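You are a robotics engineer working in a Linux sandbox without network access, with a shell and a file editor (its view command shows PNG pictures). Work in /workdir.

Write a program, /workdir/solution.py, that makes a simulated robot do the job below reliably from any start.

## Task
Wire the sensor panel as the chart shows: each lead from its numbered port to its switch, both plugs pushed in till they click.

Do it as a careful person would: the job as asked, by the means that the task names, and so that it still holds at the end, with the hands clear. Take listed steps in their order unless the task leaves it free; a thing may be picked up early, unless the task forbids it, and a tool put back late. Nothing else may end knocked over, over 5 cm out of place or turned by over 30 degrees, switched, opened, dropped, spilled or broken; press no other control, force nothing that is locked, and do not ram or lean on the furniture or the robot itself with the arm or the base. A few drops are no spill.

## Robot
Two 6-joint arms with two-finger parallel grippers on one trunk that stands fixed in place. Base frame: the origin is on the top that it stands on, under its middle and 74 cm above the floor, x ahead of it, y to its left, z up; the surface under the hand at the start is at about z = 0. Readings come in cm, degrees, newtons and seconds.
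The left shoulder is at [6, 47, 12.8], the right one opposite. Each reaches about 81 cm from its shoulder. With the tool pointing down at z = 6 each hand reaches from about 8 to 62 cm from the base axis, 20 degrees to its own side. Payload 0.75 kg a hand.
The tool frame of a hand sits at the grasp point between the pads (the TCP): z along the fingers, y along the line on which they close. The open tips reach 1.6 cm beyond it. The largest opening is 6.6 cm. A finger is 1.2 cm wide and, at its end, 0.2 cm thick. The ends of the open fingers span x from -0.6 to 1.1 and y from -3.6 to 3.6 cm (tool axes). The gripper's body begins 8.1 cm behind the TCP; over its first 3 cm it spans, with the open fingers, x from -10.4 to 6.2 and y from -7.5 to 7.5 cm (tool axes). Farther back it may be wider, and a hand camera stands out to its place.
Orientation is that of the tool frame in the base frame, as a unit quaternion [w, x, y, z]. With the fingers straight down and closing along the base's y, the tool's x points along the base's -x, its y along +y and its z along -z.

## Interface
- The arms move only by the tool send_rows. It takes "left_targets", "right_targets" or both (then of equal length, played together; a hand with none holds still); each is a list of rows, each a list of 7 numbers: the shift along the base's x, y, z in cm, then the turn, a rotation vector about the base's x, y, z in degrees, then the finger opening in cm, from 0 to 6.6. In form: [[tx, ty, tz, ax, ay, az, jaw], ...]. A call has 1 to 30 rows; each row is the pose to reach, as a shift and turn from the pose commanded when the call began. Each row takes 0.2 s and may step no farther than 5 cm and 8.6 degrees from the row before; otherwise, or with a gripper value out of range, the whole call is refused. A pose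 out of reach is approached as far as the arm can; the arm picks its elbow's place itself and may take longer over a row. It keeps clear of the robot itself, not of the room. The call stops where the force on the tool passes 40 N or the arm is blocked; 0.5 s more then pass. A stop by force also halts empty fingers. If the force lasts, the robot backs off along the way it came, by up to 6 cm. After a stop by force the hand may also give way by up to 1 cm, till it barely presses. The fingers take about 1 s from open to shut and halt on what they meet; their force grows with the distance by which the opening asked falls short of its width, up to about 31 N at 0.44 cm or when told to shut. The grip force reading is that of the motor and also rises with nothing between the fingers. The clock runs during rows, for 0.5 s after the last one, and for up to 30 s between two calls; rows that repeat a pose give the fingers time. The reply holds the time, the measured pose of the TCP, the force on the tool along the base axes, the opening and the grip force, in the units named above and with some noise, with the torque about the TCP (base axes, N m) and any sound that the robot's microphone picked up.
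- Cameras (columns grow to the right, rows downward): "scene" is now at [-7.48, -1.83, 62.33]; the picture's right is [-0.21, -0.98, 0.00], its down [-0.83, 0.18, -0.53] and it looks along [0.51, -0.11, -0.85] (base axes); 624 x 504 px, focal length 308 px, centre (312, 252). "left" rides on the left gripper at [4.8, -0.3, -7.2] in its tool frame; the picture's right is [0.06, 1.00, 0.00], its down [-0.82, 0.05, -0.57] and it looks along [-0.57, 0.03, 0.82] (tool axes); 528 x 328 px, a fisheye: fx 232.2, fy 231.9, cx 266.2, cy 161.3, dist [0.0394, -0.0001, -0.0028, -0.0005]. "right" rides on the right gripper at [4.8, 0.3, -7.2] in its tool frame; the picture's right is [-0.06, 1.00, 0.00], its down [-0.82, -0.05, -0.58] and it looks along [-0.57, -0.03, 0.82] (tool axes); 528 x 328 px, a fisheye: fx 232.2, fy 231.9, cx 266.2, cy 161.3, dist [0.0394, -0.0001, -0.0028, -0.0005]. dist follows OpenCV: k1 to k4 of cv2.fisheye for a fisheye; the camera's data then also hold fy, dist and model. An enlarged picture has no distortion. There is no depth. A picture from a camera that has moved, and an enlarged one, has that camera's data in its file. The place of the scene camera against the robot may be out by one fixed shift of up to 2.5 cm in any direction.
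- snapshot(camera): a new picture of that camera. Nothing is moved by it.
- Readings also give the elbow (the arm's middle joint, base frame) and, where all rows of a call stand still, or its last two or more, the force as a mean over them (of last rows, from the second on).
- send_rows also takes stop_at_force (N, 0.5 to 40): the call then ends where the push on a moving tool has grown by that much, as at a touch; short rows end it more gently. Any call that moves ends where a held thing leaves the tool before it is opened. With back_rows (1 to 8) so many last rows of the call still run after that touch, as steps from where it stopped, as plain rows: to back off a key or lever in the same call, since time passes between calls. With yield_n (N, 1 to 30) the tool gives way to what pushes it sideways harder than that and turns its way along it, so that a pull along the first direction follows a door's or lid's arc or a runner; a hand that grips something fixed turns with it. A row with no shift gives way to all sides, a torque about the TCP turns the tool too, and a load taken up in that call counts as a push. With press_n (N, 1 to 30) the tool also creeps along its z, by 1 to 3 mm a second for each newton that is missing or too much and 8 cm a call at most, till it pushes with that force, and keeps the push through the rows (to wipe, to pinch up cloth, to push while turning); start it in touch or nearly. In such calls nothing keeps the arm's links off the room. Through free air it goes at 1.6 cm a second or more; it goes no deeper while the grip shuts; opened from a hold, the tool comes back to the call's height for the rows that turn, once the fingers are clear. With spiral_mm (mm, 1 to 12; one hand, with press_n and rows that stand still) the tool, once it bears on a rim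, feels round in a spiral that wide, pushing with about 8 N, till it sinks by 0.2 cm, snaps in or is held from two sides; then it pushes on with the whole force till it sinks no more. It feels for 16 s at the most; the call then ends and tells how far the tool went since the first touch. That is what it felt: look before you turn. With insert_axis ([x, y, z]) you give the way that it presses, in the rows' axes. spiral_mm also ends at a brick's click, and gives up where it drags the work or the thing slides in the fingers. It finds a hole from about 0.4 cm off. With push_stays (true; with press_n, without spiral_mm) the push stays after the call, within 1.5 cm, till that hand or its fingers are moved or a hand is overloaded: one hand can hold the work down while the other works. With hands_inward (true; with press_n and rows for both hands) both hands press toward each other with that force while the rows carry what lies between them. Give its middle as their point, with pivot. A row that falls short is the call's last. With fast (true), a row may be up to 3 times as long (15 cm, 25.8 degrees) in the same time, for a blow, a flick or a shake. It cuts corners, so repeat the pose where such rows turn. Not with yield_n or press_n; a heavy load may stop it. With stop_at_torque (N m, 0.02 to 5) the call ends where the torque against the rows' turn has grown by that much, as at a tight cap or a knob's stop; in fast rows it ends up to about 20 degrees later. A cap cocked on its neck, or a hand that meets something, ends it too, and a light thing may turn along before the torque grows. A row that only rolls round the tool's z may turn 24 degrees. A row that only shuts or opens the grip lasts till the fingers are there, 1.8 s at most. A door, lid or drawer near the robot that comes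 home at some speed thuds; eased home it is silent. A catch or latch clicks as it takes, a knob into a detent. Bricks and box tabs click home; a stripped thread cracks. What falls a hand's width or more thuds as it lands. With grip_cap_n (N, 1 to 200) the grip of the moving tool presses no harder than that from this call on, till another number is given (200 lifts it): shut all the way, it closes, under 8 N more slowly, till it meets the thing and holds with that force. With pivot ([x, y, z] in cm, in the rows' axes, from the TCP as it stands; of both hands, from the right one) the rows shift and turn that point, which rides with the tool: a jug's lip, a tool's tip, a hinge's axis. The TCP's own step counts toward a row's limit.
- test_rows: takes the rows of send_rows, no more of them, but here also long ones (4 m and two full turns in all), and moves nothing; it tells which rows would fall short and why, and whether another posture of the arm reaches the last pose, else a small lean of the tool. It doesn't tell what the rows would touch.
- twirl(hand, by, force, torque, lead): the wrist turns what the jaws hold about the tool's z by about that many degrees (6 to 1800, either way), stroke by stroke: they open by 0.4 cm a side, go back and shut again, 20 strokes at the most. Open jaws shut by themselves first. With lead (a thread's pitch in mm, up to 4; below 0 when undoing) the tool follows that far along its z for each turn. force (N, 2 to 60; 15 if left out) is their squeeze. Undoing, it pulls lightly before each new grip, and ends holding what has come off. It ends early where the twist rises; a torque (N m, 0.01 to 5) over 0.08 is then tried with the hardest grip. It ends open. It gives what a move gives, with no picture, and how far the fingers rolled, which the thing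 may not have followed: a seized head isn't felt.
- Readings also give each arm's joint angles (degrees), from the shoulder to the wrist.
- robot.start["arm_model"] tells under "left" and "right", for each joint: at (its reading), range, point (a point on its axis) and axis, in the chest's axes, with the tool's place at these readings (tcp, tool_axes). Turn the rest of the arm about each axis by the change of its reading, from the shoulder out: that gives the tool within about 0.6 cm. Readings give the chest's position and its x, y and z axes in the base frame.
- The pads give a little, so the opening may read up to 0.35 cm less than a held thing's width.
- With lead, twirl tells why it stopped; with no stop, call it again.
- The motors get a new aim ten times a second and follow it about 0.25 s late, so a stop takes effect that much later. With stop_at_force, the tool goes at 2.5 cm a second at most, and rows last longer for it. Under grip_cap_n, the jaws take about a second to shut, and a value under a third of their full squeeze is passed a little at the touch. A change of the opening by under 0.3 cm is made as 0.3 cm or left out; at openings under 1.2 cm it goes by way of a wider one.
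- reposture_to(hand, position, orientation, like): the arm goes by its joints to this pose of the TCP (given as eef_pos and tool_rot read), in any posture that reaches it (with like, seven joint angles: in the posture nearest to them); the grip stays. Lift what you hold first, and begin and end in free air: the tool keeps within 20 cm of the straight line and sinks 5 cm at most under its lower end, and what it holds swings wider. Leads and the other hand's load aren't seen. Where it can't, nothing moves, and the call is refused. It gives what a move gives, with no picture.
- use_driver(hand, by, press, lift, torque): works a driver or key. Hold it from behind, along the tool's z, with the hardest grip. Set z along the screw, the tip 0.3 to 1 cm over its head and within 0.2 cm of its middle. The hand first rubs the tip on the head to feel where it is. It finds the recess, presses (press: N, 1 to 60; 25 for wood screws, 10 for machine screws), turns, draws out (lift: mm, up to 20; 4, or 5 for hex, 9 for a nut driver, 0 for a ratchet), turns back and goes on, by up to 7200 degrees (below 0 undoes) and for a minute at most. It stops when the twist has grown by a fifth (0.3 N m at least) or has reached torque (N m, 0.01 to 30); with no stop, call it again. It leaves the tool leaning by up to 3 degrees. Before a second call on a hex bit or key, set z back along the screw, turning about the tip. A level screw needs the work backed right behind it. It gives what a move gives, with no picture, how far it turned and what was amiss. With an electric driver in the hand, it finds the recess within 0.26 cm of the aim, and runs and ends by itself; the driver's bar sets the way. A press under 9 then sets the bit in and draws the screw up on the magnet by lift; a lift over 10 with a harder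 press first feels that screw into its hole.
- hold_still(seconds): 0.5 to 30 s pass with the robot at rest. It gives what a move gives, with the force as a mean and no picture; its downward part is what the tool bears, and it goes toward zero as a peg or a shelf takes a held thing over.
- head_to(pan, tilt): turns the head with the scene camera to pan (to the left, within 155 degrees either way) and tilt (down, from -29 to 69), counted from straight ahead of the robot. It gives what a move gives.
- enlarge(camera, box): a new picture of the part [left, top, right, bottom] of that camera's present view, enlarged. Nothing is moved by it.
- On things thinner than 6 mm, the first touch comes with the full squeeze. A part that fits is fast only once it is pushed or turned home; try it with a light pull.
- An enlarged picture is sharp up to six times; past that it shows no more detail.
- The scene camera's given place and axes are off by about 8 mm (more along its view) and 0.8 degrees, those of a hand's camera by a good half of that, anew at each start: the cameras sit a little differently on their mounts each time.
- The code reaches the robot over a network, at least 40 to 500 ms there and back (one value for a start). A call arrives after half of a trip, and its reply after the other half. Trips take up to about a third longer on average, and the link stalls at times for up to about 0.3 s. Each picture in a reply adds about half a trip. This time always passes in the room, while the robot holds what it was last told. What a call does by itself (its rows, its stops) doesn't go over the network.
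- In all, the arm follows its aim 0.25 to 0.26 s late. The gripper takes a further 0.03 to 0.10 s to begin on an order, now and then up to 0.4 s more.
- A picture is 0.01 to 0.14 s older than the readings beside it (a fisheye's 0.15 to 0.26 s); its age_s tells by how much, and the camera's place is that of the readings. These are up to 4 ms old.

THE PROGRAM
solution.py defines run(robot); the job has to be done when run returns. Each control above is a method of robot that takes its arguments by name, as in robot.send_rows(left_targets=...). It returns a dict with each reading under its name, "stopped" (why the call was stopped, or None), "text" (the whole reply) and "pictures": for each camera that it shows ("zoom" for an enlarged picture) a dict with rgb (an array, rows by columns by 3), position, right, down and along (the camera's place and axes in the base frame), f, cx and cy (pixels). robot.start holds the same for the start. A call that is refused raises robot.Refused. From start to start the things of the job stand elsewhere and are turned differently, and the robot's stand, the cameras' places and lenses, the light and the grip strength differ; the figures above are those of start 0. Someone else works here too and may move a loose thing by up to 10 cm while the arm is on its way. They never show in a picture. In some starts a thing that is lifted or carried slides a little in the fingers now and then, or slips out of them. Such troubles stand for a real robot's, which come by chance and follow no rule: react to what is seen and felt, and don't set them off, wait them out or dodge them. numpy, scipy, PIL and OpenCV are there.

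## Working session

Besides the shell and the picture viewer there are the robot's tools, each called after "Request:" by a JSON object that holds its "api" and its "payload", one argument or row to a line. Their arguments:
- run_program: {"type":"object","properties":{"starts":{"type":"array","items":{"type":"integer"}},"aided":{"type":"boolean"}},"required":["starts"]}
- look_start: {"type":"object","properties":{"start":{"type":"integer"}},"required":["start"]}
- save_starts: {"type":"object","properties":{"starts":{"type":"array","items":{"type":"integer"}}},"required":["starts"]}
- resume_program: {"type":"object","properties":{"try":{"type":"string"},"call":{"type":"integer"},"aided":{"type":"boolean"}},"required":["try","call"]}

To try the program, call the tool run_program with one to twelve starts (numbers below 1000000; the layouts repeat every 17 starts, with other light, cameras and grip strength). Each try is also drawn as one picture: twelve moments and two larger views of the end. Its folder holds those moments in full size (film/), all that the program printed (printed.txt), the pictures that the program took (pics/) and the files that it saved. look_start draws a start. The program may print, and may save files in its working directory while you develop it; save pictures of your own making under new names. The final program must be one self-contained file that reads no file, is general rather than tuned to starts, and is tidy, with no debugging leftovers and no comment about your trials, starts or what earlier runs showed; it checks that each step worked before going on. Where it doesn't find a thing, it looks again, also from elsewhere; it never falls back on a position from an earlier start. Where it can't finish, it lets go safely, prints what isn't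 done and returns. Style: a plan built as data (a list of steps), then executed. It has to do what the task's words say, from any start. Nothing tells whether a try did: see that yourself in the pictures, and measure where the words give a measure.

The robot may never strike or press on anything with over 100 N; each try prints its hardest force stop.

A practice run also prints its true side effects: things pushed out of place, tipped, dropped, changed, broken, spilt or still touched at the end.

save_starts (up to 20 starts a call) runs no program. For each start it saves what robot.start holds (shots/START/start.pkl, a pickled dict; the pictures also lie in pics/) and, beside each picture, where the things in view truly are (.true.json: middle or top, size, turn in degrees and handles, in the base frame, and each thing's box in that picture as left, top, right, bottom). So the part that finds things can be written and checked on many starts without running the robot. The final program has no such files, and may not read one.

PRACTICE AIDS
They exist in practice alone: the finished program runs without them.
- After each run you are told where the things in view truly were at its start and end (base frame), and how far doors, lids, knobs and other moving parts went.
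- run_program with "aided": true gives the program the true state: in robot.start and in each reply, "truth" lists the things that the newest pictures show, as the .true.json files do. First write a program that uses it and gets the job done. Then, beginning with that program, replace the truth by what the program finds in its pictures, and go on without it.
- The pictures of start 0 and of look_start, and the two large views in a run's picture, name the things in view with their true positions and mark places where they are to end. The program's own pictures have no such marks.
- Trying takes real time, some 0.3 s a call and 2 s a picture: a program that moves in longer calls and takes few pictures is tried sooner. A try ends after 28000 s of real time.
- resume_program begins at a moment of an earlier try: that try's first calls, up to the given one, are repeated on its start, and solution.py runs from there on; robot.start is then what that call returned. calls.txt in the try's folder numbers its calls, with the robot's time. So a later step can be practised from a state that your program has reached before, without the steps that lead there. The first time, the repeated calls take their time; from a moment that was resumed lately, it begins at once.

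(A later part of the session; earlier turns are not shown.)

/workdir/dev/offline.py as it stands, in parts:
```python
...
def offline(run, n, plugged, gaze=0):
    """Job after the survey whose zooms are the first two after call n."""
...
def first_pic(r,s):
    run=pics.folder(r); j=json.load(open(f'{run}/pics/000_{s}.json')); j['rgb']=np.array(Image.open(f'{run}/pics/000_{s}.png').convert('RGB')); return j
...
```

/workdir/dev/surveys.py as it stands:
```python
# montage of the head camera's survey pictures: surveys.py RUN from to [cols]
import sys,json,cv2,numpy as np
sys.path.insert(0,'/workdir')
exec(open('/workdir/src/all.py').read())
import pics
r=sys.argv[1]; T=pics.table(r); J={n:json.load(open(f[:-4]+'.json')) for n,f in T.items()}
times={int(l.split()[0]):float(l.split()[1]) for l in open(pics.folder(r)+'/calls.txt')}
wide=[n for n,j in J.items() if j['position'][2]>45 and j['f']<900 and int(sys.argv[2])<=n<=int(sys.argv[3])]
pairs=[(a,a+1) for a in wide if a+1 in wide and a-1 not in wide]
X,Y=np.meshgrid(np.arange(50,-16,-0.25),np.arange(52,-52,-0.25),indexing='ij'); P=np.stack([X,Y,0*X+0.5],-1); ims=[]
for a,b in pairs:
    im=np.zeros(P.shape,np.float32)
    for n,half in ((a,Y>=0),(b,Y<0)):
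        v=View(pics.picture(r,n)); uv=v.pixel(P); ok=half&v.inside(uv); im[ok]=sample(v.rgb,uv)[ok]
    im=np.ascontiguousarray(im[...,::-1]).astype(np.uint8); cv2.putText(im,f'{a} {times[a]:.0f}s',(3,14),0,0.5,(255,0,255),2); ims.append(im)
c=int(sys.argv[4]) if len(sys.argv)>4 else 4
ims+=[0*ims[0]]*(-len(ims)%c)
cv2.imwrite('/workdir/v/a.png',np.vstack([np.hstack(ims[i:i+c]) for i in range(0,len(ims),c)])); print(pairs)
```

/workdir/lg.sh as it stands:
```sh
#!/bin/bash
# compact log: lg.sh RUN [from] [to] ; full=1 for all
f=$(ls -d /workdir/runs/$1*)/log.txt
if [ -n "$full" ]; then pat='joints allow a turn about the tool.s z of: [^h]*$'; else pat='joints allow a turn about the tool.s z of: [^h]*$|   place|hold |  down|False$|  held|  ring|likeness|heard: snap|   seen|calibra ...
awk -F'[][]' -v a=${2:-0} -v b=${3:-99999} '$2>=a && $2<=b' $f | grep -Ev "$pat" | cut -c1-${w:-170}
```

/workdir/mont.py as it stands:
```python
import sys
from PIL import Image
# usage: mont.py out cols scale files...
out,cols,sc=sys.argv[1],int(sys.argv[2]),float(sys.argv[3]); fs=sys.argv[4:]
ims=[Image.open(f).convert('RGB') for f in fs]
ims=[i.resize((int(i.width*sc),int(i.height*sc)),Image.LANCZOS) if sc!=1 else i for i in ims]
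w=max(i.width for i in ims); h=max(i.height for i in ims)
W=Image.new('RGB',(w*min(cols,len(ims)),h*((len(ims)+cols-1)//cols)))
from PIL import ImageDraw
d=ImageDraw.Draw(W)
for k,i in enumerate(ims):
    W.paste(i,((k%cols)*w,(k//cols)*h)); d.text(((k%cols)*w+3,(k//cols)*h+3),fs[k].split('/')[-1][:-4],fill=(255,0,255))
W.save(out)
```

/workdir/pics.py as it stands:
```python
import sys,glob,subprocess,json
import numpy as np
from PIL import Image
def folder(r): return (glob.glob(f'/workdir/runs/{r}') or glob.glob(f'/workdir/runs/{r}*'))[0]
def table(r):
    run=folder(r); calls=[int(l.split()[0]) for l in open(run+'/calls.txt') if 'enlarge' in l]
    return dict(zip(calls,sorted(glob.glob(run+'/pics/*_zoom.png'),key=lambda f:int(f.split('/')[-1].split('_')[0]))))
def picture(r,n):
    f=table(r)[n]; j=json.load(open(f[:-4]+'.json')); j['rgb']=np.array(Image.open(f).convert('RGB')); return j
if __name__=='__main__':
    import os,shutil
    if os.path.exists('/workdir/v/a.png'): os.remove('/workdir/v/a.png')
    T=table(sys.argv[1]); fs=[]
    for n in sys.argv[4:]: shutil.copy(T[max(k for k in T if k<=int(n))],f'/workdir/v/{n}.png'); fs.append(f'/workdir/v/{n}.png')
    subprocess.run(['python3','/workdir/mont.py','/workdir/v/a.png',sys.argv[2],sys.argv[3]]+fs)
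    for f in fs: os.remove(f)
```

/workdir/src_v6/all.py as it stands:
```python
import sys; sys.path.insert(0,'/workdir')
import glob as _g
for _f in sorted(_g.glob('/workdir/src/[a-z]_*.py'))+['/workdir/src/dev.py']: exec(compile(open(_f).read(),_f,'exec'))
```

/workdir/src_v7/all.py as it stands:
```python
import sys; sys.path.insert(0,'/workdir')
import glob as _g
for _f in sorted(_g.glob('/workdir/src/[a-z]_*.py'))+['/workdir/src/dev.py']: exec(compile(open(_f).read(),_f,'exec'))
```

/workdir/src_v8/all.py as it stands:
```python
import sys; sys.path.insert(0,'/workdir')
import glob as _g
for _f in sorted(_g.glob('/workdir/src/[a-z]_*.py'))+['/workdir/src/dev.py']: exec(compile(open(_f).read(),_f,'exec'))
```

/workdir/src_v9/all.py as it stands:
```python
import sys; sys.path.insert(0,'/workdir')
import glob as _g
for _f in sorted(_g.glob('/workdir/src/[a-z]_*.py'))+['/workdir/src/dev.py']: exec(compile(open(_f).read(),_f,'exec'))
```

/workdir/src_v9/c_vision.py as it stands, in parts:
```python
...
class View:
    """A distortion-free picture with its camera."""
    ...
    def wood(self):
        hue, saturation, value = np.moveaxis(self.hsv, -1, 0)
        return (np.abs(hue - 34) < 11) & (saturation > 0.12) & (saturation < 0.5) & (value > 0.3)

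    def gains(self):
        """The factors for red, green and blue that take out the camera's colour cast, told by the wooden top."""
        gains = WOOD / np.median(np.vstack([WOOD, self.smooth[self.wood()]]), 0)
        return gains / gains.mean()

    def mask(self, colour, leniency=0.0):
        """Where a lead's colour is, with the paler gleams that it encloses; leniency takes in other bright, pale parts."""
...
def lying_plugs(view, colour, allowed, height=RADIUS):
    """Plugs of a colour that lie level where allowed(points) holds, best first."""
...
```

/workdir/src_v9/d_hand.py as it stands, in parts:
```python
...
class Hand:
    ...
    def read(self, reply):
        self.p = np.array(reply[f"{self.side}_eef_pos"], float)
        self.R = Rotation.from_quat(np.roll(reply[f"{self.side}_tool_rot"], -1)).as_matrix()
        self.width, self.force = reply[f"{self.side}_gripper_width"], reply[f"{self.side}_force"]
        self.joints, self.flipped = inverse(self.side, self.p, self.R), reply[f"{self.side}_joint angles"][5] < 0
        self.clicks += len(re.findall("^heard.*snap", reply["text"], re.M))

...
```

```bash
cd /workdir && python3 dev/surveys.py 052_start159 0 330 4; w=200 ./lg.sh 052_start159 0 260 | grep -v '== \|seat'
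```

```text
[(32, 33), (56, 57), (96, 97), (135, 136), (139, 140), (143, 144), (147, 148), (153, 154), (157, 158), (161, 162), (167, 168), (171, 172), (177, 178), (181, 182), (185, 186), (191, 192), (195, 196), (199, 200), (205, 206), (209, 210), (215, 216), (219, 220), (262, 263), (311, 312)]
[20] wiring {'orange': (1, 2), 'yellow': (0, 4), 'green': (7, 3), 'blue': (8, 6), 'purple': (9, 5)} [41.02 34.96  5.  ] -1.0
[23]    socket [-1.57  6.86  0.77] 4 0.97
[23]    socket [-1.65  0.29  0.85] 5 0.97
[23]    socket [-1.54 -3.01  0.82] 6 0.98
[29]    socket [-1.18 -2.    0.47] 6 0.98
[29]    socket [-1.39  1.3   0.39] 5 0.98
[29]    socket [-1.39  7.97  0.06] 0 0.0
[31] scene shift [-1.49 -0.85  0.  ] [array([-1.69, -1.36,  0.82]), array([-1.29, -0.35,  0.43])]
[33] survey {'o': [(33, 40, 79, 0.92)], 'y': [(15, 35, 86, 0.98), (11, -11, -96, 0.97)], 'g': [(34, 25, 91, 0.95), (35, -22, -88, 0.95)], 'b': [(14, -19, -96, 0.98), (19, 27, 83, 0.97)], 'p': [(26, -1
[33] ranks {'o': [0.0, 12.0, 6.1], 'y': [0.0, 10.4, 26.5], 'g': [0.0, 12.0, 4.6], 'b': [0.0, 12.0, 22.5], 'p': [0.0, 12.0, 12.8]}
[35] survey {'o': [(33, 40, 80, 0.94)], 'y': [(15, 35, 86, 0.99), (11, -11, -96, 0.97)], 'g': [(34, 25, 91, 0.95), (35, -21, -88, 0.94)], 'b': [(14, -19, -95, 0.98), (19, 27, 83, 0.97)], 'p': [(26, -1
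[36] pick yellow left -10 35 8 2.3 gap 24.9
[45]    shut 1.3 [-0.07 -0.04 -0.03]
[47] lay [21.86 23.69  1.73] 60
[57] survey {'o': [(33, 40, 79, 0.97)], 'y': [(23, 24, 61, 0.97), (4, -19, -108, 0.97)], 'g': [(35, -22, -88, 0.95), (34, 25, 92, 0.94)], 'b': [(14, -19, -96, 0.98), (19, 27, 83, 0.98)], 'p': [(26, -1
[58] pick yellow left 0 28 0 0.1 gap 16.7
[67]    shut 1.3 [ 0.07 -0.02  0.04]
[69] insert yellow 0 left 0
[77]    socket [-0.19  0.8  -0.3 ] 0 0.31
[90]    push 8 [ 0.97  0.01 -0.01] [ 0.1  -0.22 -0.48] True
[98] survey {'y': [(21, 17, -41, 0.87)], 'g': [(35, -21, -88, 0.96), (34, 25, 89, 0.94)], 'b': [(14, -19, -94, 0.99), (18, 27, 85, 0.97)], 'p': [(27, 31, 89, 0.96), (25, -15, -89, 0.95)]}
[99] pick yellow left 0 22 0 0.4 gap 18.2
[108]    shut 1.27 [-0.03  0.11 -0.02]
[108]    draw out
[111] insert yellow 4 left 0
[115]    socket [ 0.04  0.25 -0.27] 4 0.98
[129]    push 10 [1.25 0.04 0.02] [ 0.43 -0.59 -0.34] True
[138] survey {'g': [(35, -21, -87, 0.96), (34, 25, 89, 0.94)], 'b': [(14, -20, -94, 0.99), (22, 26, 77, 0.97)], 'p': [(25, -15, -88, 0.95), (27, 31, 87, 0.93)]}
[138] ranks {'o': [0.0, 12.0, 0.0], 'g': [0.0, 12.0, 4.5], 'b': [0.0, 12.0, 20.6], 'p': [0.0, 12.0, 13.1]}
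[142] survey {'g': [(35, -21, -88, 0.96), (34, 25, 89, 0.95)], 'b': [(14, -20, -94, 0.99), (22, 26, 77, 0.97)], 'p': [(25, -15, -90, 0.96), (27, 31, 87, 0.93)]}
[142] !! no orange plug is in view
[146] survey {'g': [(35, -21, -88, 0.96), (34, 25, 89, 0.95)], 'b': [(14, -20, -94, 0.99), (22, 26, 77, 0.97)], 'p': [(25, -15, -90, 0.96), (27, 31, 87, 0.93)]}
[146] !! no orange plug is in view
[150] survey {'g': [(35, -21, -88, 0.96), (34, 25, 89, 0.94)], 'b': [(14, -20, -94, 0.99), (22, 26, 77, 0.97)], 'p': [(25, -15, -90, 0.96), (27, 31, 87, 0.93)]}
[150] !! no orange plug is in view
[156] survey {'g': [(34, 25, 88, 0.95), (35, -21, -88, 0.94)], 'b': [(14, -20, -93, 0.98), (23, 26, 77, 0.98)], 'p': [(25, -15, -90, 0.92), (27, 32, 87, 0.91)]}
[156] !! no orange plug is in view
[160] survey {'g': [(34, 25, 88, 0.95), (35, -21, -88, 0.94)], 'b': [(14, -20, -93, 0.98), (23, 26, 77, 0.98)], 'p': [(25, -15, -90, 0.92), (27, 32, 87, 0.91)]}
[160] !! no orange plug is in view
[164] survey {'g': [(34, 25, 88, 0.95), (35, -21, -88, 0.93)], 'b': [(14, -20, -93, 0.98), (23, 26, 77, 0.98)], 'p': [(25, -15, -90, 0.92), (27, 32, 87, 0.91)]}
[164] !! no orange plug is in view
[170] survey {'g': [(34, -21, -87, 0.95), (34, 25, 87, 0.95)], 'b': [(14, -19, -93, 0.98), (22, 26, 77, 0.97)], 'p': [(25, -15, -89, 0.94), (27, 32, 88, 0.92)]}
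[170] !! no orange plug is in view
[174] survey {'g': [(34, -21, -87, 0.95), (34, 25, 87, 0.95)], 'b': [(14, -19, -93, 0.98), (22, 26, 77, 0.98)], 'p': [(25, -15, -89, 0.94), (27, 32, 87, 0.93)]}
[174] !! no orange plug is in view
[180] survey {'g': [(34, 25, 87, 0.96), (35, -21, -88, 0.93)], 'b': [(14, -20, -93, 0.99), (22, 26, 77, 0.97)], 'p': [(25, -15, -88, 0.94), (27, 31, 89, 0.93)]}
[180] !! no orange plug is in view
[184] survey {'g': [(34, 25, 88, 0.95), (35, -21, -87, 0.94)], 'b': [(14, -20, -93, 0.99), (22, 26, 77, 0.97)], 'p': [(25, -15, -90, 0.94), (27, 31, 88, 0.93)]}
[184] !! no orange plug is in view
[188] survey {'g': [(34, 25, 88, 0.95), (35, -21, -87, 0.94)], 'b': [(14, -20, -94, 0.99), (22, 26, 77, 0.97)], 'p': [(25, -15, -90, 0.94), (27, 31, 88, 0.93)]}
[188] !! no orange plug is in view
[194] survey {'g': [(35, -21, -88, 0.94), (34, 25, 88, 0.94)], 'b': [(14, -20, -94, 0.99), (23, 26, 77, 0.97)], 'p': [(25, -15, -89, 0.94), (27, 32, 88, 0.92)]}
[194] !! no orange plug is in view
[198] survey {'g': [(35, -21, -89, 0.94), (34, 25, 88, 0.94)], 'b': [(14, -20, -94, 0.99), (23, 26, 77, 0.97)], 'p': [(25, -15, -89, 0.95), (27, 32, 88, 0.92)]}
[198] !! no orange plug is in view
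[202] survey {'g': [(35, -21, -88, 0.94), (34, 25, 88, 0.94)], 'b': [(14, -20, -94, 0.99), (23, 26, 77, 0.97)], 'p': [(25, -15, -89, 0.94), (27, 32, 88, 0.93)]}
[202] !! no orange plug is in view
[208] survey {'g': [(34, 25, 88, 0.96), (34, -21, -87, 0.95)], 'b': [(22, 26, 77, 0.98), (14, -19, -93, 0.98)], 'p': [(25, -15, -90, 0.95), (27, 32, 88, 0.92)]}
[208] !! no orange plug is in view
[212] survey {'g': [(34, 25, 88, 0.96), (34, -21, -88, 0.95)], 'b': [(22, 26, 77, 0.98), (14, -19, -93, 0.98)], 'p': [(25, -15, -89, 0.93), (27, 32, 88, 0.92)]}
[212] !! no orange plug is in view
[218] survey {'g': [(35, -21, -87, 0.95), (34, 25, 88, 0.93)], 'b': [(14, -20, -93, 0.98), (22, 26, 77, 0.97)], 'p': [(25, -15, -90, 0.96), (27, 31, 87, 0.95)]}
[218] ranks {'o': [1.0, 12.0, 0.0], 'g': [0.0, 12.0, 4.4], 'b': [0.0, 12.0, 20.6], 'p': [0.0, 12.0, 13.1]}
[222] survey {'g': [(35, -21, -86, 0.95), (34, 25, 87, 0.93)], 'b': [(14, -20, -93, 0.99), (22, 26, 77, 0.97)], 'p': [(25, -15, -90, 0.96), (27, 31, 87, 0.94)]}
[243] tug green [ 34.57 -12.29   0.7 ] -86 right 32 35 15 gap 4.1 to [ 14.52 -18.83   2.78]
[248]    cord [0.38 0.02 0.  ] [0.28 0.02 0.  ]
[251]    touch 0.2 0.17 2.1
[252]    touch 0.4 0.25 5.1
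[253]    touch 0.6 0.45 9.6
[255]    touch 0.79 0.43 9.5
[256]    shut 0.0 [ 0.07 -0.02  0.46]
[256] !! the fingers missed the green cord
```

View /workdir/v/a.png

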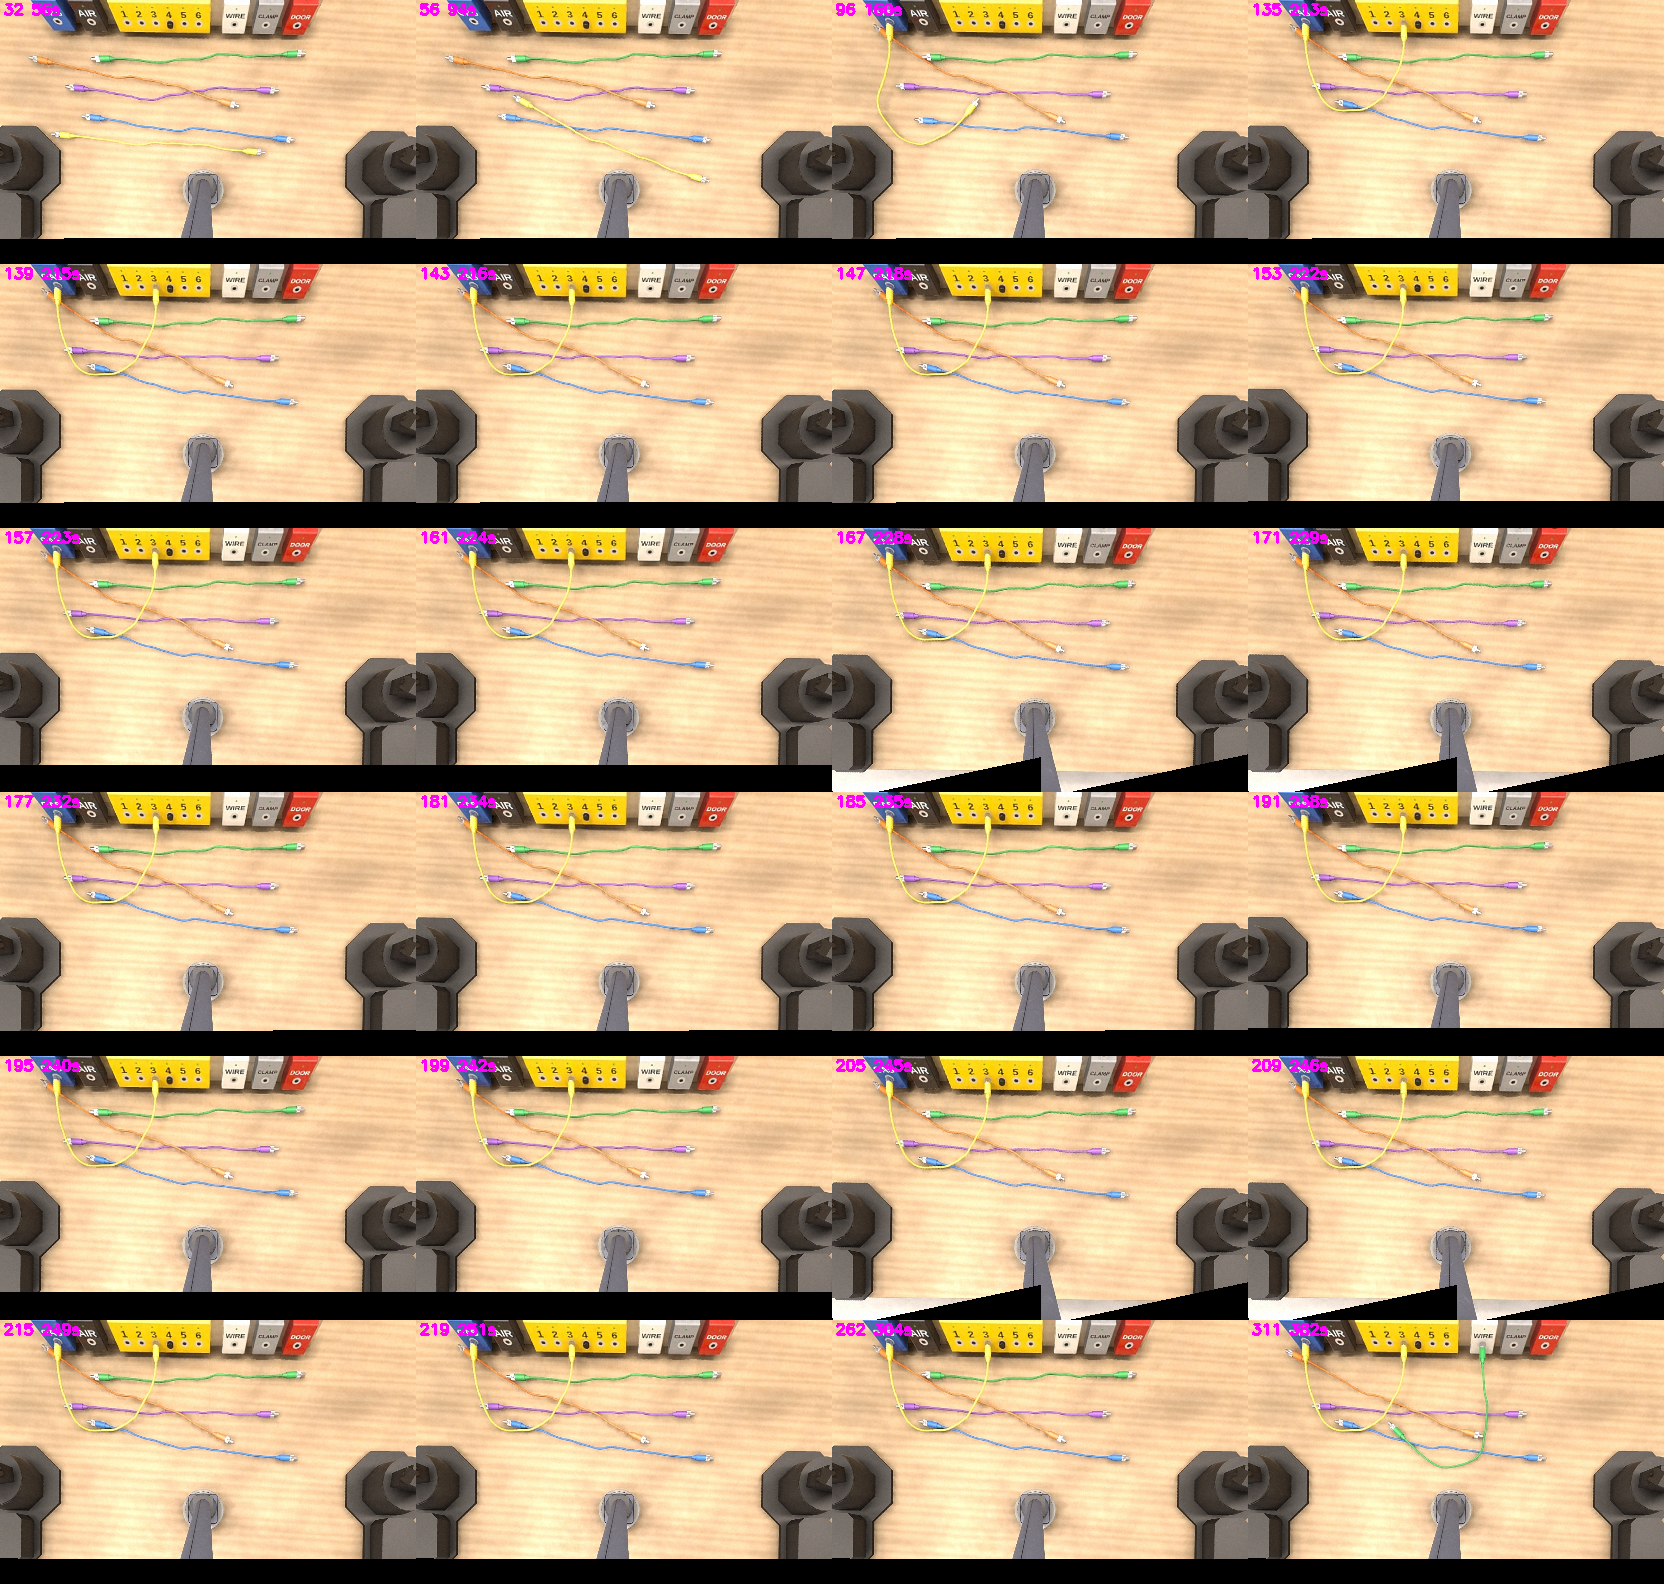

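```bash
cd /workdir && sed -n 1,135p src/c_vision.py; grep -n "^def " src/c_vision.py
```

```text
# ---------------------------------------------------------------- pictures

HUES = {"orange": (10, 37), "yellow": (40, 70), "green": (101, 157), "blue": (189, 245), "purple": (249, 305)}
WOOD, WOODY = np.array([188.0, 161.0, 130.0]), ("orange", "yellow")


def tinted_as(colour, hue):
    return (hue > HUES[colour][0]) & (hue < HUES[colour][1])


class View:
    """A distortion-free picture with its camera."""

    def __init__(self, picture, shift=0.0, gains=1.0):
        self.rgb = (picture["rgb"] * gains).astype(np.float32)
        self.f = float(picture["f"])
        self.centre = np.array([picture["cx"], picture["cy"]], float) - 0.5
        self.position = np.array(picture["position"], float) + shift
        axes = np.array([picture["right"], picture["down"], picture["along"]], float).T
        self.axes = Rotation.from_matrix(axes).as_matrix()
        self.size = np.array(self.rgb.shape[1::-1])
        self.smooth = cv2.GaussianBlur(self.rgb, (0, 0), 0.8)
        self.hsv = cv2.cvtColor(self.smooth / 255, cv2.COLOR_RGB2HSV)
        self.masks = {}

    def pixel(self, points):
        local = (np.asarray(points) - self.position) @ self.axes
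        return self.centre + self.f * local[..., :2] / np.maximum(local[..., 2:], 0.1)

    def ray(self, uv):
        n = (np.asarray(uv, float) - self.centre) / self.f
        return unit(np.concatenate([n, np.ones_like(n[..., :1])], -1) @ self.axes.T)

    def hit(self, uv, point, normal=UP):
        """Where the rays of these pixels meet a plane."""
        ray = self.ray(uv)
        return self.position + ray * (((point - self.position) @ normal) / (ray @ normal))[..., None]

    def scale(self, points):
        """Pixels to the cm at these points."""
        return self.f / ((np.asarray(points) - self.position) @ self.axes[:, 2])

    def inside(self, uv, margin=2):
        return np.all((uv > margin) & (uv < self.size - 1 - margin), -1)

    def wood(self):
        hue, saturation, value = np.moveaxis(self.hsv, -1, 0)
        return (np.abs(hue - 34) < 11) & (saturation > 0.12) & (saturation < 0.5) & (value > 0.3)

    def gains(self):
        """The factors for red, green and blue that take out the camera's colour cast, told by the wooden top."""
        gains = WOOD / np.median(np.vstack([WOOD, self.smooth[self.wood()]]), 0)
        return gains / gains.mean()

    def mask(self, colour, leniency=0.0):
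        """Where a lead's colour is, with the paler gleams that it encloses; leniency takes in other bright, pale parts."""
        hue, saturation, value = np.moveaxis(self.hsv, -1, 0)
        tinted, least = tinted_as(colour, hue) & (value > 0.13), 0.3
        if colour in WOODY:
            least = (np.clip(np.median(np.r_[0.35, saturation[self.wood()]]) + 0.22, 0.47, 0.58)
                     - 0.018 * np.clip(hue - 49, 0, 9))
        strong, cm = tinted & (saturation > least), self.f / self.position[2]
        enclosed = depth_in(depth_in(~strong) < 0.5 * cm) >= 0.5 * cm
        bright = tinted & (value > cv2.blur(value, (int(3 * cm),) * 2))
        return strong | (bright & (saturation > least - np.where(enclosed, 0.18, leniency)))

    def other_colours(self, colour):
        self.masks = self.masks or {other: self.mask(other) for other in HUES}
        return np.any([mask for other, mask in self.masks.items() if other != colour], 0).astype(np.float32)


def sample(image, uv):
    """The image at an array of sub-pixel places."""
    flat = np.asarray(uv, np.float32).reshape(-1, 2)
    grid = np.concatenate([flat, np.zeros((-len(flat) % 512, 2), np.float32)]).reshape(-1, 512, 2)
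    out = cv2.remap(image, grid, None, cv2.INTER_LINEAR, borderMode=cv2.BORDER_REPLICATE)
    return out.reshape((-1,) + image.shape[2:])[:len(flat)].reshape(uv.shape[:-1] + image.shape[2:])


def disc(diameter):
    return cv2.getStructuringElement(cv2.MORPH_ELLIPSE, (int(diameter) | 1,) * 2)


def depth_in(mask):
    return cv2.distanceTransform(mask.astype(np.uint8), cv2.DIST_L2, 5)


def distance_field(mask):
    """A function from pixels to their signed distance from the mask's border."""
    field = np.where(mask, 0.5 - depth_in(mask), depth_in(~mask) - 0.5).astype(np.float32)
    field = cv2.GaussianBlur(np.clip(field, -999, 999), (0, 0), 0.8)
    return lambda uv: ndimage.map_coordinates(field, uv.T[::-1], order=1, mode="nearest")


def find_edges(view, points, tangents, reach):
    """For each model point: its pixel, the normal there, and the offset and strength of the strongest edge along it."""
    uv = view.pixel(points)
    along = unit(view.pixel(points + 0.01 * tangents) - uv)
    normal = along[:, ::-1] * [1, -1]
    t = np.arange(-reach, reach + 0.01, 0.5)
    line = uv[:, None] + t[:, None] * normal[:, None]
    profile = sum(sample(view.smooth, line + k * along[:, None]) for k in (-1, 0, 1)) / 3
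    slope = np.linalg.norm(profile[:, 2:] - profile[:, :-2], axis=-1)
    best = np.clip(np.argmax(slope * np.exp(-0.5 * (t[1:-1] / reach) ** 2), 1), 1, slope.shape[1] - 2)
    a, b, c = (slope[np.arange(len(uv)), best + k] for k in (-1, 0, 1))
    return uv, normal, t[best + 1] + 0.5 * np.clip(0.5 * (a - c) / np.minimum(a - 2 * b + c, -1e-6), -1, 1), b


def fit_edges(view, model, x, reaches, contrast, spread=np.inf):
    """Change x till the points of model(x) lie on edges of the picture; gives x and how well they do, from 0 to 1."""
    prior = np.ones(len(x)) / np.square(spread)
    for reach in reaches:
        uv, normal, miss, strength = find_edges(view, *model(x), reach)
        weight = np.clip(strength / contrast, 0, 1) * view.inside(uv)
        J = np.stack([np.sum((view.pixel(model(x + k)[0]) - uv) * normal, 1) / 1e-4 for k in 1e-4 * np.eye(len(x))], 1)
        step = np.zeros(len(x))
        for _ in range(5):
            w = weight / (1 + ((miss - J @ step) / max(reach / 6, 0.5)) ** 2)
            step = np.linalg.solve(J.T @ (w[:, None] * J) + np.diag(prior + 1), J.T @ (w * miss) - prior * x)
        x, miss = x + step, miss - J @ step
    return x, float(np.mean(weight / (1 + (miss / 0.6) ** 2)))


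def fit_fingers(view, p, R, width):
    """The shift of a hand's camera, in tool axes, that puts the fingers where the picture shows them."""
    a, b, c = np.array([[0.8, 0, 1.6], [-0.22, 0, 1.6], [-0.59, 0, -0.4]])
    edge = np.r_[np.linspace(a, b, 10)[1:-1], np.linspace(b, c, 15)[1:]]
    along = np.r_[[unit(b - a)] * 8, [unit(c - b)] * 14]
    points = np.r_[edge + [0, width / 2, 0], edge - [0, width / 2, 0]]
    grey = view.smooth.max(-1)
    dark, light = np.percentile(grey, [4, 70])
    distance = distance_field(grey < dark + 0.45 * (light - dark))

    def model(x):
        return p + (points - x) @ R.T, np.r_[along, along] @ R.T
7:def tinted_as(colour, hue):
72:def sample(image, uv):
80:def disc(diameter):
84:def depth_in(mask):
88:def distance_field(mask):
95:def find_edges(view, points, tangents, reach):
109:def fit_edges(view, model, x, reaches, contrast, spread=np.inf):
124:def fit_fingers(view, p, R, width):
160:def plug_edges(held):
175:def plug_points(camera, plug, edges):
186:def fit_plug(view, colour, guess, held=False):
223:def covered(view, colour, plug, back, front, aside=0.0):
230:def crossed(view, colour, plug, back):
236:def lying_plugs(view, colour, allowed, height=RADIUS):
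287:def find_holes(view, point):
307:def ringed(view, centres, normal):
318:def fit_ring(view, centre, normal, tilt_spread, arc=(0, 360)):
337:def vacant(view, colour, home):
346:def find_sockets(views, near):
373:def glyph(patch, framed=False):
393:def socket_label(view, centre, normal):
405:def sockets_in(view, near, normal, labels):
422:def plates(view, mask, scale, least_width, most_width):
443:def read_chart(view, near):
464:def match_labels(printed, labels):
```

```bash
cd /workdir && python3 pics.py 052_start159 2 1 135 136 && cp v/a.png v/b.png && python3 pics.py 052_start162 3 1 805 818 831
```

```text
(no output)
```

View /workdir/v/b.png

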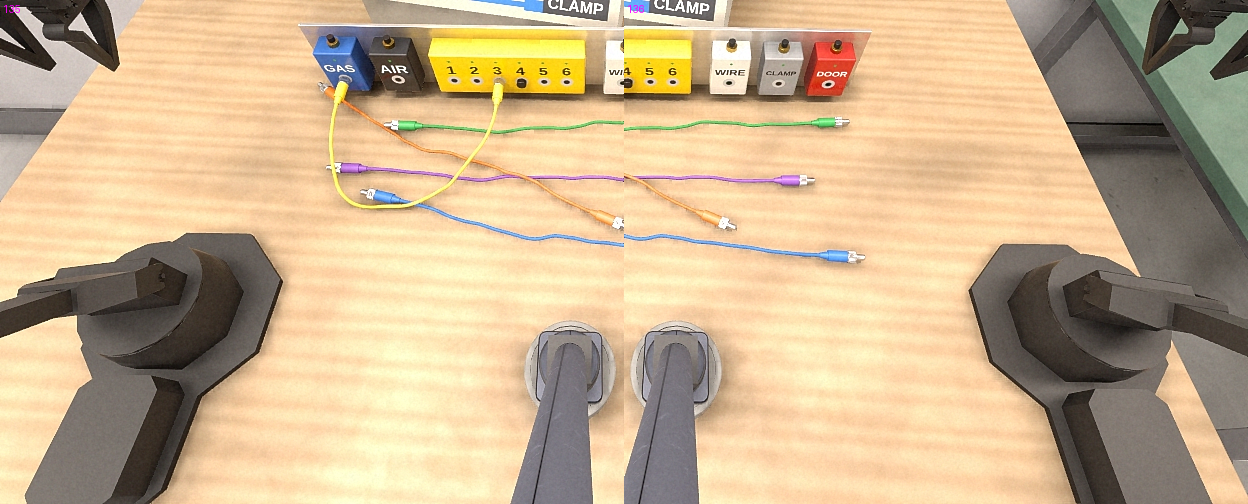

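View /workdir/v/a.png

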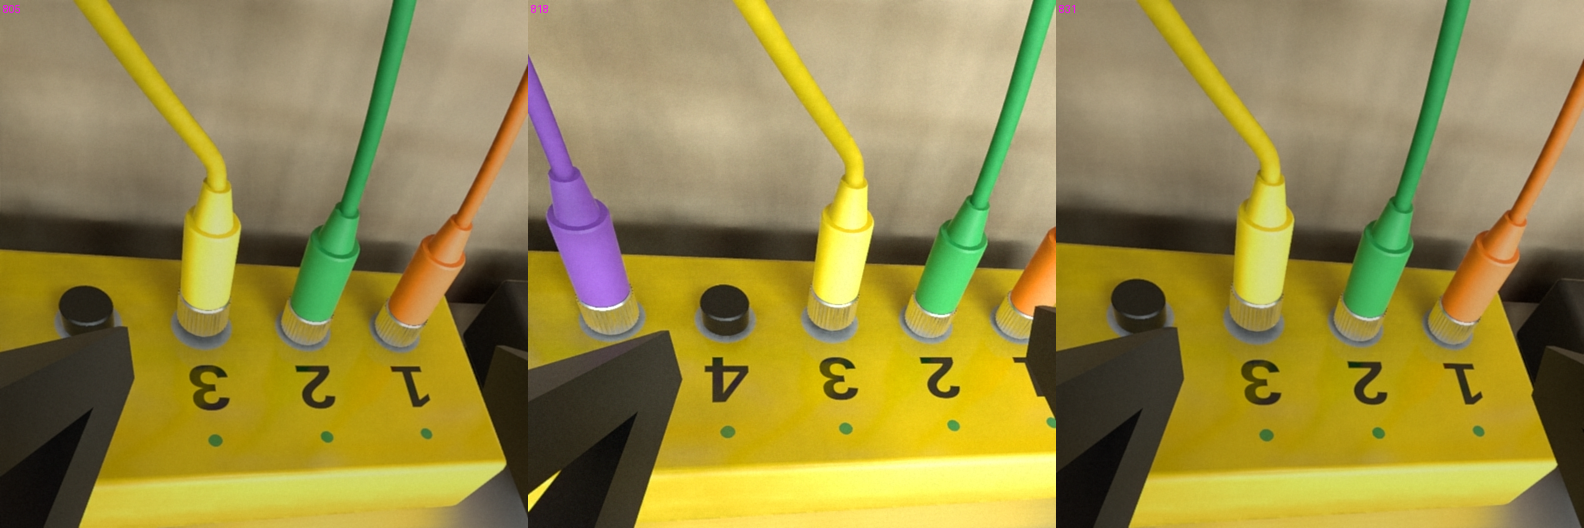

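```bash
cd /workdir && sed -n 150,286p src/c_vision.py; sed -n 337,345p src/c_vision.py; sed -n 272,286p src/f_job.py
```

```text
@dataclass
class Plug:
    origin: np.ndarray
    axis: np.ndarray
    score: float = 0.0

    def at(self, s):
        return self.origin + np.multiply.outer(s, self.axis)


def plug_edges(held):
    """Rows of (bounds the colour, place along the axis, radius, angle from the camera's side)."""
    span = np.linspace
    near, far = span(-60, 60, 13), np.r_[span(95, 122, 5), span(-122, -95, 5)]
    side = np.r_[span(-2.35, -2.05, 4), span(-0.25, -0.1, 2)] if held else span(-2.35, -0.15, 12)
    t = span(0.35, 0.9, 6)
    cone = -BODY - t * CONE, 0.508 - 0.178 * t
    parts = [(1, side, RADIUS, OUTLINE), (1, side, RADIUS, -OUTLINE), (1, *cone, OUTLINE), (1, *cone, -OUTLINE),
             (1, 0, 0.687, span(-70, 70, 21)), (1, 0.068 - BODY, RADIUS, far),
             (1, -BODY - CONE, 0.33, np.r_[span(100, 118, 3), span(-118, -100, 3)]),
             (0, 0.068 - BODY, RADIUS, near), (0, -BODY, 0.665, near), (0, -BODY, 0.508, near),
             (0, -BODY - CONE, 0.33, near[::2]), (0, 0.994, 0.74, near), (0, 2.1, 0.383, span(-55, 55, 9))]
    return np.vstack([np.column_stack(np.broadcast_arrays(*part)) for part in parts])


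def plug_points(camera, plug, edges):
    """The model's edge points and their tangents, as seen from the camera."""
    _, s, radius, angle = edges.T
    toward = camera - plug.origin
    toward = toward - (toward @ plug.axis) * plug.axis
    limb = np.abs(angle) == OUTLINE
    a = np.where(limb, np.sign(angle) * np.arccos(np.minimum(radius / length(toward), 1)), np.radians(angle))
    out = np.outer(np.cos(a), unit(toward)) + np.outer(np.sin(a), np.cross(plug.axis, unit(toward)))
    return plug.at(s) + radius[:, None] * out, np.where(limb[:, None], plug.axis, np.cross(plug.axis, out))


def fit_plug(view, colour, guess, held=False):
    """A plug's pose from a close view: first by its colour's border, then by all its edges."""
    edges = plug_edges(held)
    border = edges[:, 0] > 0
    mask, saturation = view.mask(colour), view.hsv[..., 1]
    if colour in WOODY and mask.any():
        mask &= saturation > 0.8 * np.median(saturation[mask])
    distance = distance_field(mask)
    left, above = across(guess.axis)

    def pose(x, score=0.0):
        return Plug(guess.origin + x[:3], unit(guess.axis + x[3] * left + x[4] * above), score)

    def model(x):
        return plug_points(view.position, pose(x), edges)

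    def off_border(x):
        uv = view.pixel(model(x)[0][border])
        return np.r_[distance(uv) * view.inside(uv), x[4] / np.radians(10), 0.3 * x[:3]]

    def refined(x, reaches):
        return fit_edges(view, model, x, reaches, np.where(border, 8, 4))

    coarse = np.zeros(5)
    for cm in (0.3, 0.08, 0):
        coarse = least_squares(off_border, coarse, loss="cauchy", f_scale=max(cm * view.scale(guess.origin), 1),
                               x_scale=[1, 1, 1, 0.3, 0.3], max_nfev=25).x
    fits = [refined(coarse + [0, 0, 0, 0, tilt], (3, 2, 2)) for tilt in np.radians([0, -2, 2, -4, 4])]
    fits += [refined(start, (10, 6, 3, 2, 2)) for start in (coarse, np.zeros(5))]
    x, score = max(fits, key=lambda fit: fit[1])
    if score < 0.6:
        ray = unit(guess.origin - view.position)
        fits += [refined(x + np.r_[depth * ray, 0, tilt], (5, 3, 2, 2))
                 for depth in (-0.3, -0.15, 0, 0.15, 0.3) for tilt in np.radians([-3, -1, 1, 3])]
    return pose(*max(fits, key=lambda fit: fit[1]))


def covered(view, colour, plug, back, front, aside=0.0):
    """How much of a line along the top of a plug, between two places, shows the colour of other leads."""
    left, above = across(plug.axis)
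    line = plug.at(np.arange(back, front, 0.1)) + 0.35 * above + aside * left
    return 0.1 * sample(view.other_colours(colour), view.pixel(line)).sum()


def crossed(view, colour, plug, back):
    """Whether another lead lies across a plug, between its tip and a place along it, or along one of its flanks."""
    flanks = (covered(view, colour, plug, -BODY, 0.9, aside) for aside in (-0.45, 0.45))
    return covered(view, colour, plug, back, TIP - 0.1) > 0.25 or max(flanks) > 0.6


def lying_plugs(view, colour, allowed, height=RADIUS):
    """Plugs of a colour that lie level where allowed(points) holds, best first."""
    mask = view.mask(colour)
    thick = depth_in(mask)
    v, u = np.nonzero(thick > 1)
    seeds = view.hit(np.c_[u, v], height * UP)
    seeds = seeds[(thick[v, u] > 0.36 * view.scale(seeds)) & (view.scale(seeds) > 0) & allowed(seeds)]
    if not len(seeds):
        return []
    seeds = seeds[np.unique(np.round(seeds[:, :2] / 0.3), axis=0, return_index=True)[1]]
    seeds = seeds[::len(seeds) // 400 + 1]
    paint = cv2.GaussianBlur(mask.astype(np.float32), (0, 0), 0.6)
    metal = np.clip((0.45 - view.hsv[..., 1]) / 0.3, 0, 1).astype(np.float32) * (1 - paint)
    # Probes: along the axis, beside it, toward the camera, weight of colour, weight of metal.
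    probes = np.array([(s, side, 0, 1, 0) for s in (-2.3, -1.8, -1.3, -0.8, -0.3) for side in (-0.48, 0, 0.48)]
                      + [(s, side, 0, -1, 0) for s in (-3.2, -2.2, -1.2, -0.2) for side in (-0.98, 0.98)]
                      + [(s, 0, 0, 1, 0) for s in (-2.8, -3.2, -3.7, -4.2)]
                      + [(s, side, 0.6, -1.5, 0.7) for s in (0.25, 0.8) for side in (-0.4, 0, 0.4)]
                      + [(1.6, 0, 0.35, -2, 0.5), (-0.2, 0, 0.7, 2, 0)])

    def score(middles, headings):
        axis = level(headings)
        side = unit(np.cross(axis, view.position - middles))
        points = (middles[:, None] + (probes[:, :1] - GRIP) * axis[:, None] + probes[:, 1:2] * side[:, None]
                  + probes[:, 2:3] * np.cross(side, axis)[:, None])
        uv = view.pixel(points)
        total = sample(paint, uv) @ probes[:, 3] + sample(metal, uv) @ probes[:, 4]
        return total / np.maximum(probes[:, 3:], 0).sum() * view.inside(uv[:, 7])

    headings = np.arange(-180, 180, 15.0)
    scores = score(np.repeat(seeds, len(headings), 0), np.tile(headings, len(seeds))).reshape(len(seeds), -1)
    steps = np.array(list(product((-1, 0, 1), repeat=3)))
    plugs = []
    while len(plugs) < 4 and scores.max() > 0.3:
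        i, j = np.unravel_index(np.argmax(scores), scores.shape)
        middle, heading = seeds[i], headings[j]
        for size in (0.2, 0.15, 0.1, 0.05):
            middles, turned = middle + steps * [size, size, 0], heading + 35 * size * steps[:, 2]
            near = score(middles, turned)
            best = near > near.max() - 0.01
            middle, heading = middles[best].mean(0), turned[best].mean()
        plugs.append(Plug(middle - GRIP * level(heading), level(heading), float(near.max())))
        scores[np.linalg.norm(seeds - seeds[i], axis=1) < 2.2] = 0
    return sorted(plugs, key=lambda plug: -plug.score)


# ---------------------------------------------------------------- sockets

RING, HOLE, SOCKET_HEIGHT = 0.9365, 0.44, 5.0


def vacant(view, colour, home):
    """Whether the socket's hole shows, or no coloured body, where a plug should sit."""
    centre, paint = home.at(COLLAR), cv2.dilate(view.mask(colour).astype(np.float32), disc(0.5 * view.scale(home.origin)))
    holes = [hole for hole in view.hit(view.pixel(find_holes(view, centre)), centre, home.axis)
             if length(hole - centre) < 0.5]
    body = sample(paint, view.pixel(home.at(np.linspace(-0.4, -BODY, 8))))
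    return body.mean() < 0.35 or any(ringed(view, hole[None], home.axis) for hole in holes)


    def pick(self, colour, grasp, wary=False):
        """Lift a plug from the top or out of a socket; gives its pose in the hand. If wary, a crossed one is left."""
        def possible(other):
            p, R = other.pose(seen)
            q = inverse(hand.side, p, R)
            return leeway(q) > 0 and grasp_room(panel, p - shift, R, other.opening()) > 0.3 and hand.can_follow([q])

        def check_uncrossed():
            if wary and crossed(view, colour, seen, -BODY - CONE):
                self.tried += [(other, plug.at(GRIP)) for other in self.hands]
                raise Trouble(f"another lead lies across the {colour} plug")

        hand, plug, panel = grasp.hand, grasp.plug, self.panel
        note("pick", colour, hand.side, grasp.skew, grasp.lean, grasp.roll, round(grasp.cost, 1), "gap", round(panel.gap(plug.at(GRIP)), 1))
        view = self.hover(grasp)
```

```bash
cd /workdir && cat > dev/t_over.py <<'EOF'
exec(open('/workdir/dev/offline.py').read())
r='052_start159'; g=View(first_pic(r,'scene')).gains(); print('gains',g)
v=View(pics.picture(r,136),0,g); raw=View(pics.picture(r,136))
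print('wood sat',np.median(v.hsv[...,1][v.wood()]),np.percentile(v.hsv[...,1][v.wood()],[90,99]), 'rgb',np.median(raw.smooth[v.wood()],0))
for x in (86,90):
    for y in range(211,228): print(x,y,raw.rgb[y,x],np.round(v.hsv[y,x],2),v.mask('orange')[y,x])
im=np.hstack([v.rgb.clip(0,255)[150:260,0:150], np.repeat(v.mask('orange')[150:260,0:150,None],3,2)*255, np.repeat(v.hsv[150:260,0:150,1:2],3,2)*400]).clip(0,255).astype(np.uint8)
cv2.imwrite('v/a.png',cv2.resize(im[...,::-1],None,fx=4,fy=4,interpolation=cv2.INTER_NEAREST))
print([(p.origin,p.score) for p in lying_plugs(v,'orange',lambda p:np.ones(len(p),bool))])
EOF
python3 dev/t_over.py
```

```text
gains [0.97 1.   1.04]
wood sat 0.29181176 [0.33 0.38] rgb [252.97 212.41 166.06]
86 211 [255. 203. 141.] [33.27  0.42  0.94] False
86 212 [231. 163.  88.] [32.99  0.52  0.92] True
86 213 [254. 190. 112.] [34.33  0.51  0.94] True
86 214 [252. 201. 130.] [36.83  0.44  0.96] True
86 215 [255. 219. 157.] [41.67  0.34  0.96] False
86 216 [255. 246. 187.] [47.71  0.28  0.97] False
86 217 [255. 232. 170.] [45.53  0.29  0.97] False
86 218 [254. 217. 150.] [40.05  0.37  0.96] False
86 219 [251. 199. 122.] [35.99  0.47  0.96] True
86 220 [254. 180.  96.] [32.52  0.58  0.95] True
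86 221 [245. 155.  75.] [29.75  0.64  0.92] True
86 222 [222. 136.  67.] [28.1   0.61  0.88] True
86 223 [230. 165. 111.] [27.69  0.49  0.88] False
86 224 [229. 180. 138.] [28.42  0.38  0.88] False
86 225 [229. 188. 147.] [29.95  0.32  0.88] False
86 226 [221. 182. 141.] [31.45  0.31  0.87] False
86 227 [229. 192. 147.] [32.42  0.3   0.89] False
90 211 [255. 210. 164.] [31.05  0.32  0.96] False
90 212 [255. 204. 155.] [30.7   0.38  0.95] False
90 213 [231. 165. 101.] [31.28  0.48  0.92] False
90 214 [244. 175.  99.] [32.52  0.53  0.93] True
90 215 [254. 194. 116.] [34.52  0.49  0.95] True
90 216 [254. 206. 137.] [37.96  0.41  0.96] False
90 217 [255. 231. 166.] [43.91  0.32  0.97] False
90 218 [255. 242. 182.] [47.08  0.28  0.97] False
90 219 [255. 225. 165.] [42.66  0.31  0.97] False
90 220 [255. 212. 147.] [37.59  0.39  0.96] False
90 221 [249. 191. 117.] [34.3   0.49  0.95] True
90 222 [251. 176.  94.] [32.05  0.59  0.94] True
90 223 [242. 156.  74.] [30.19  0.63  0.91] True
90 224 [222. 146.  79.] [28.54  0.58  0.86] True
90 225 [216. 157. 112.] [27.31  0.47  0.82] False
90 226 [211. 168. 132.] [27.69  0.37  0.8 ] False
90 227 [221. 182. 145.] [29.29  0.32  0.81] False
[(array([ 50.3 , -25.31,   0.7 ]), 0.5130058101414693), (array([ 45.27, -22.16,   0.7 ]), 0.4652419076871057), (array([ 41.35, -18.2 ,   0.7 ]), 0.4429007892720123)]
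```

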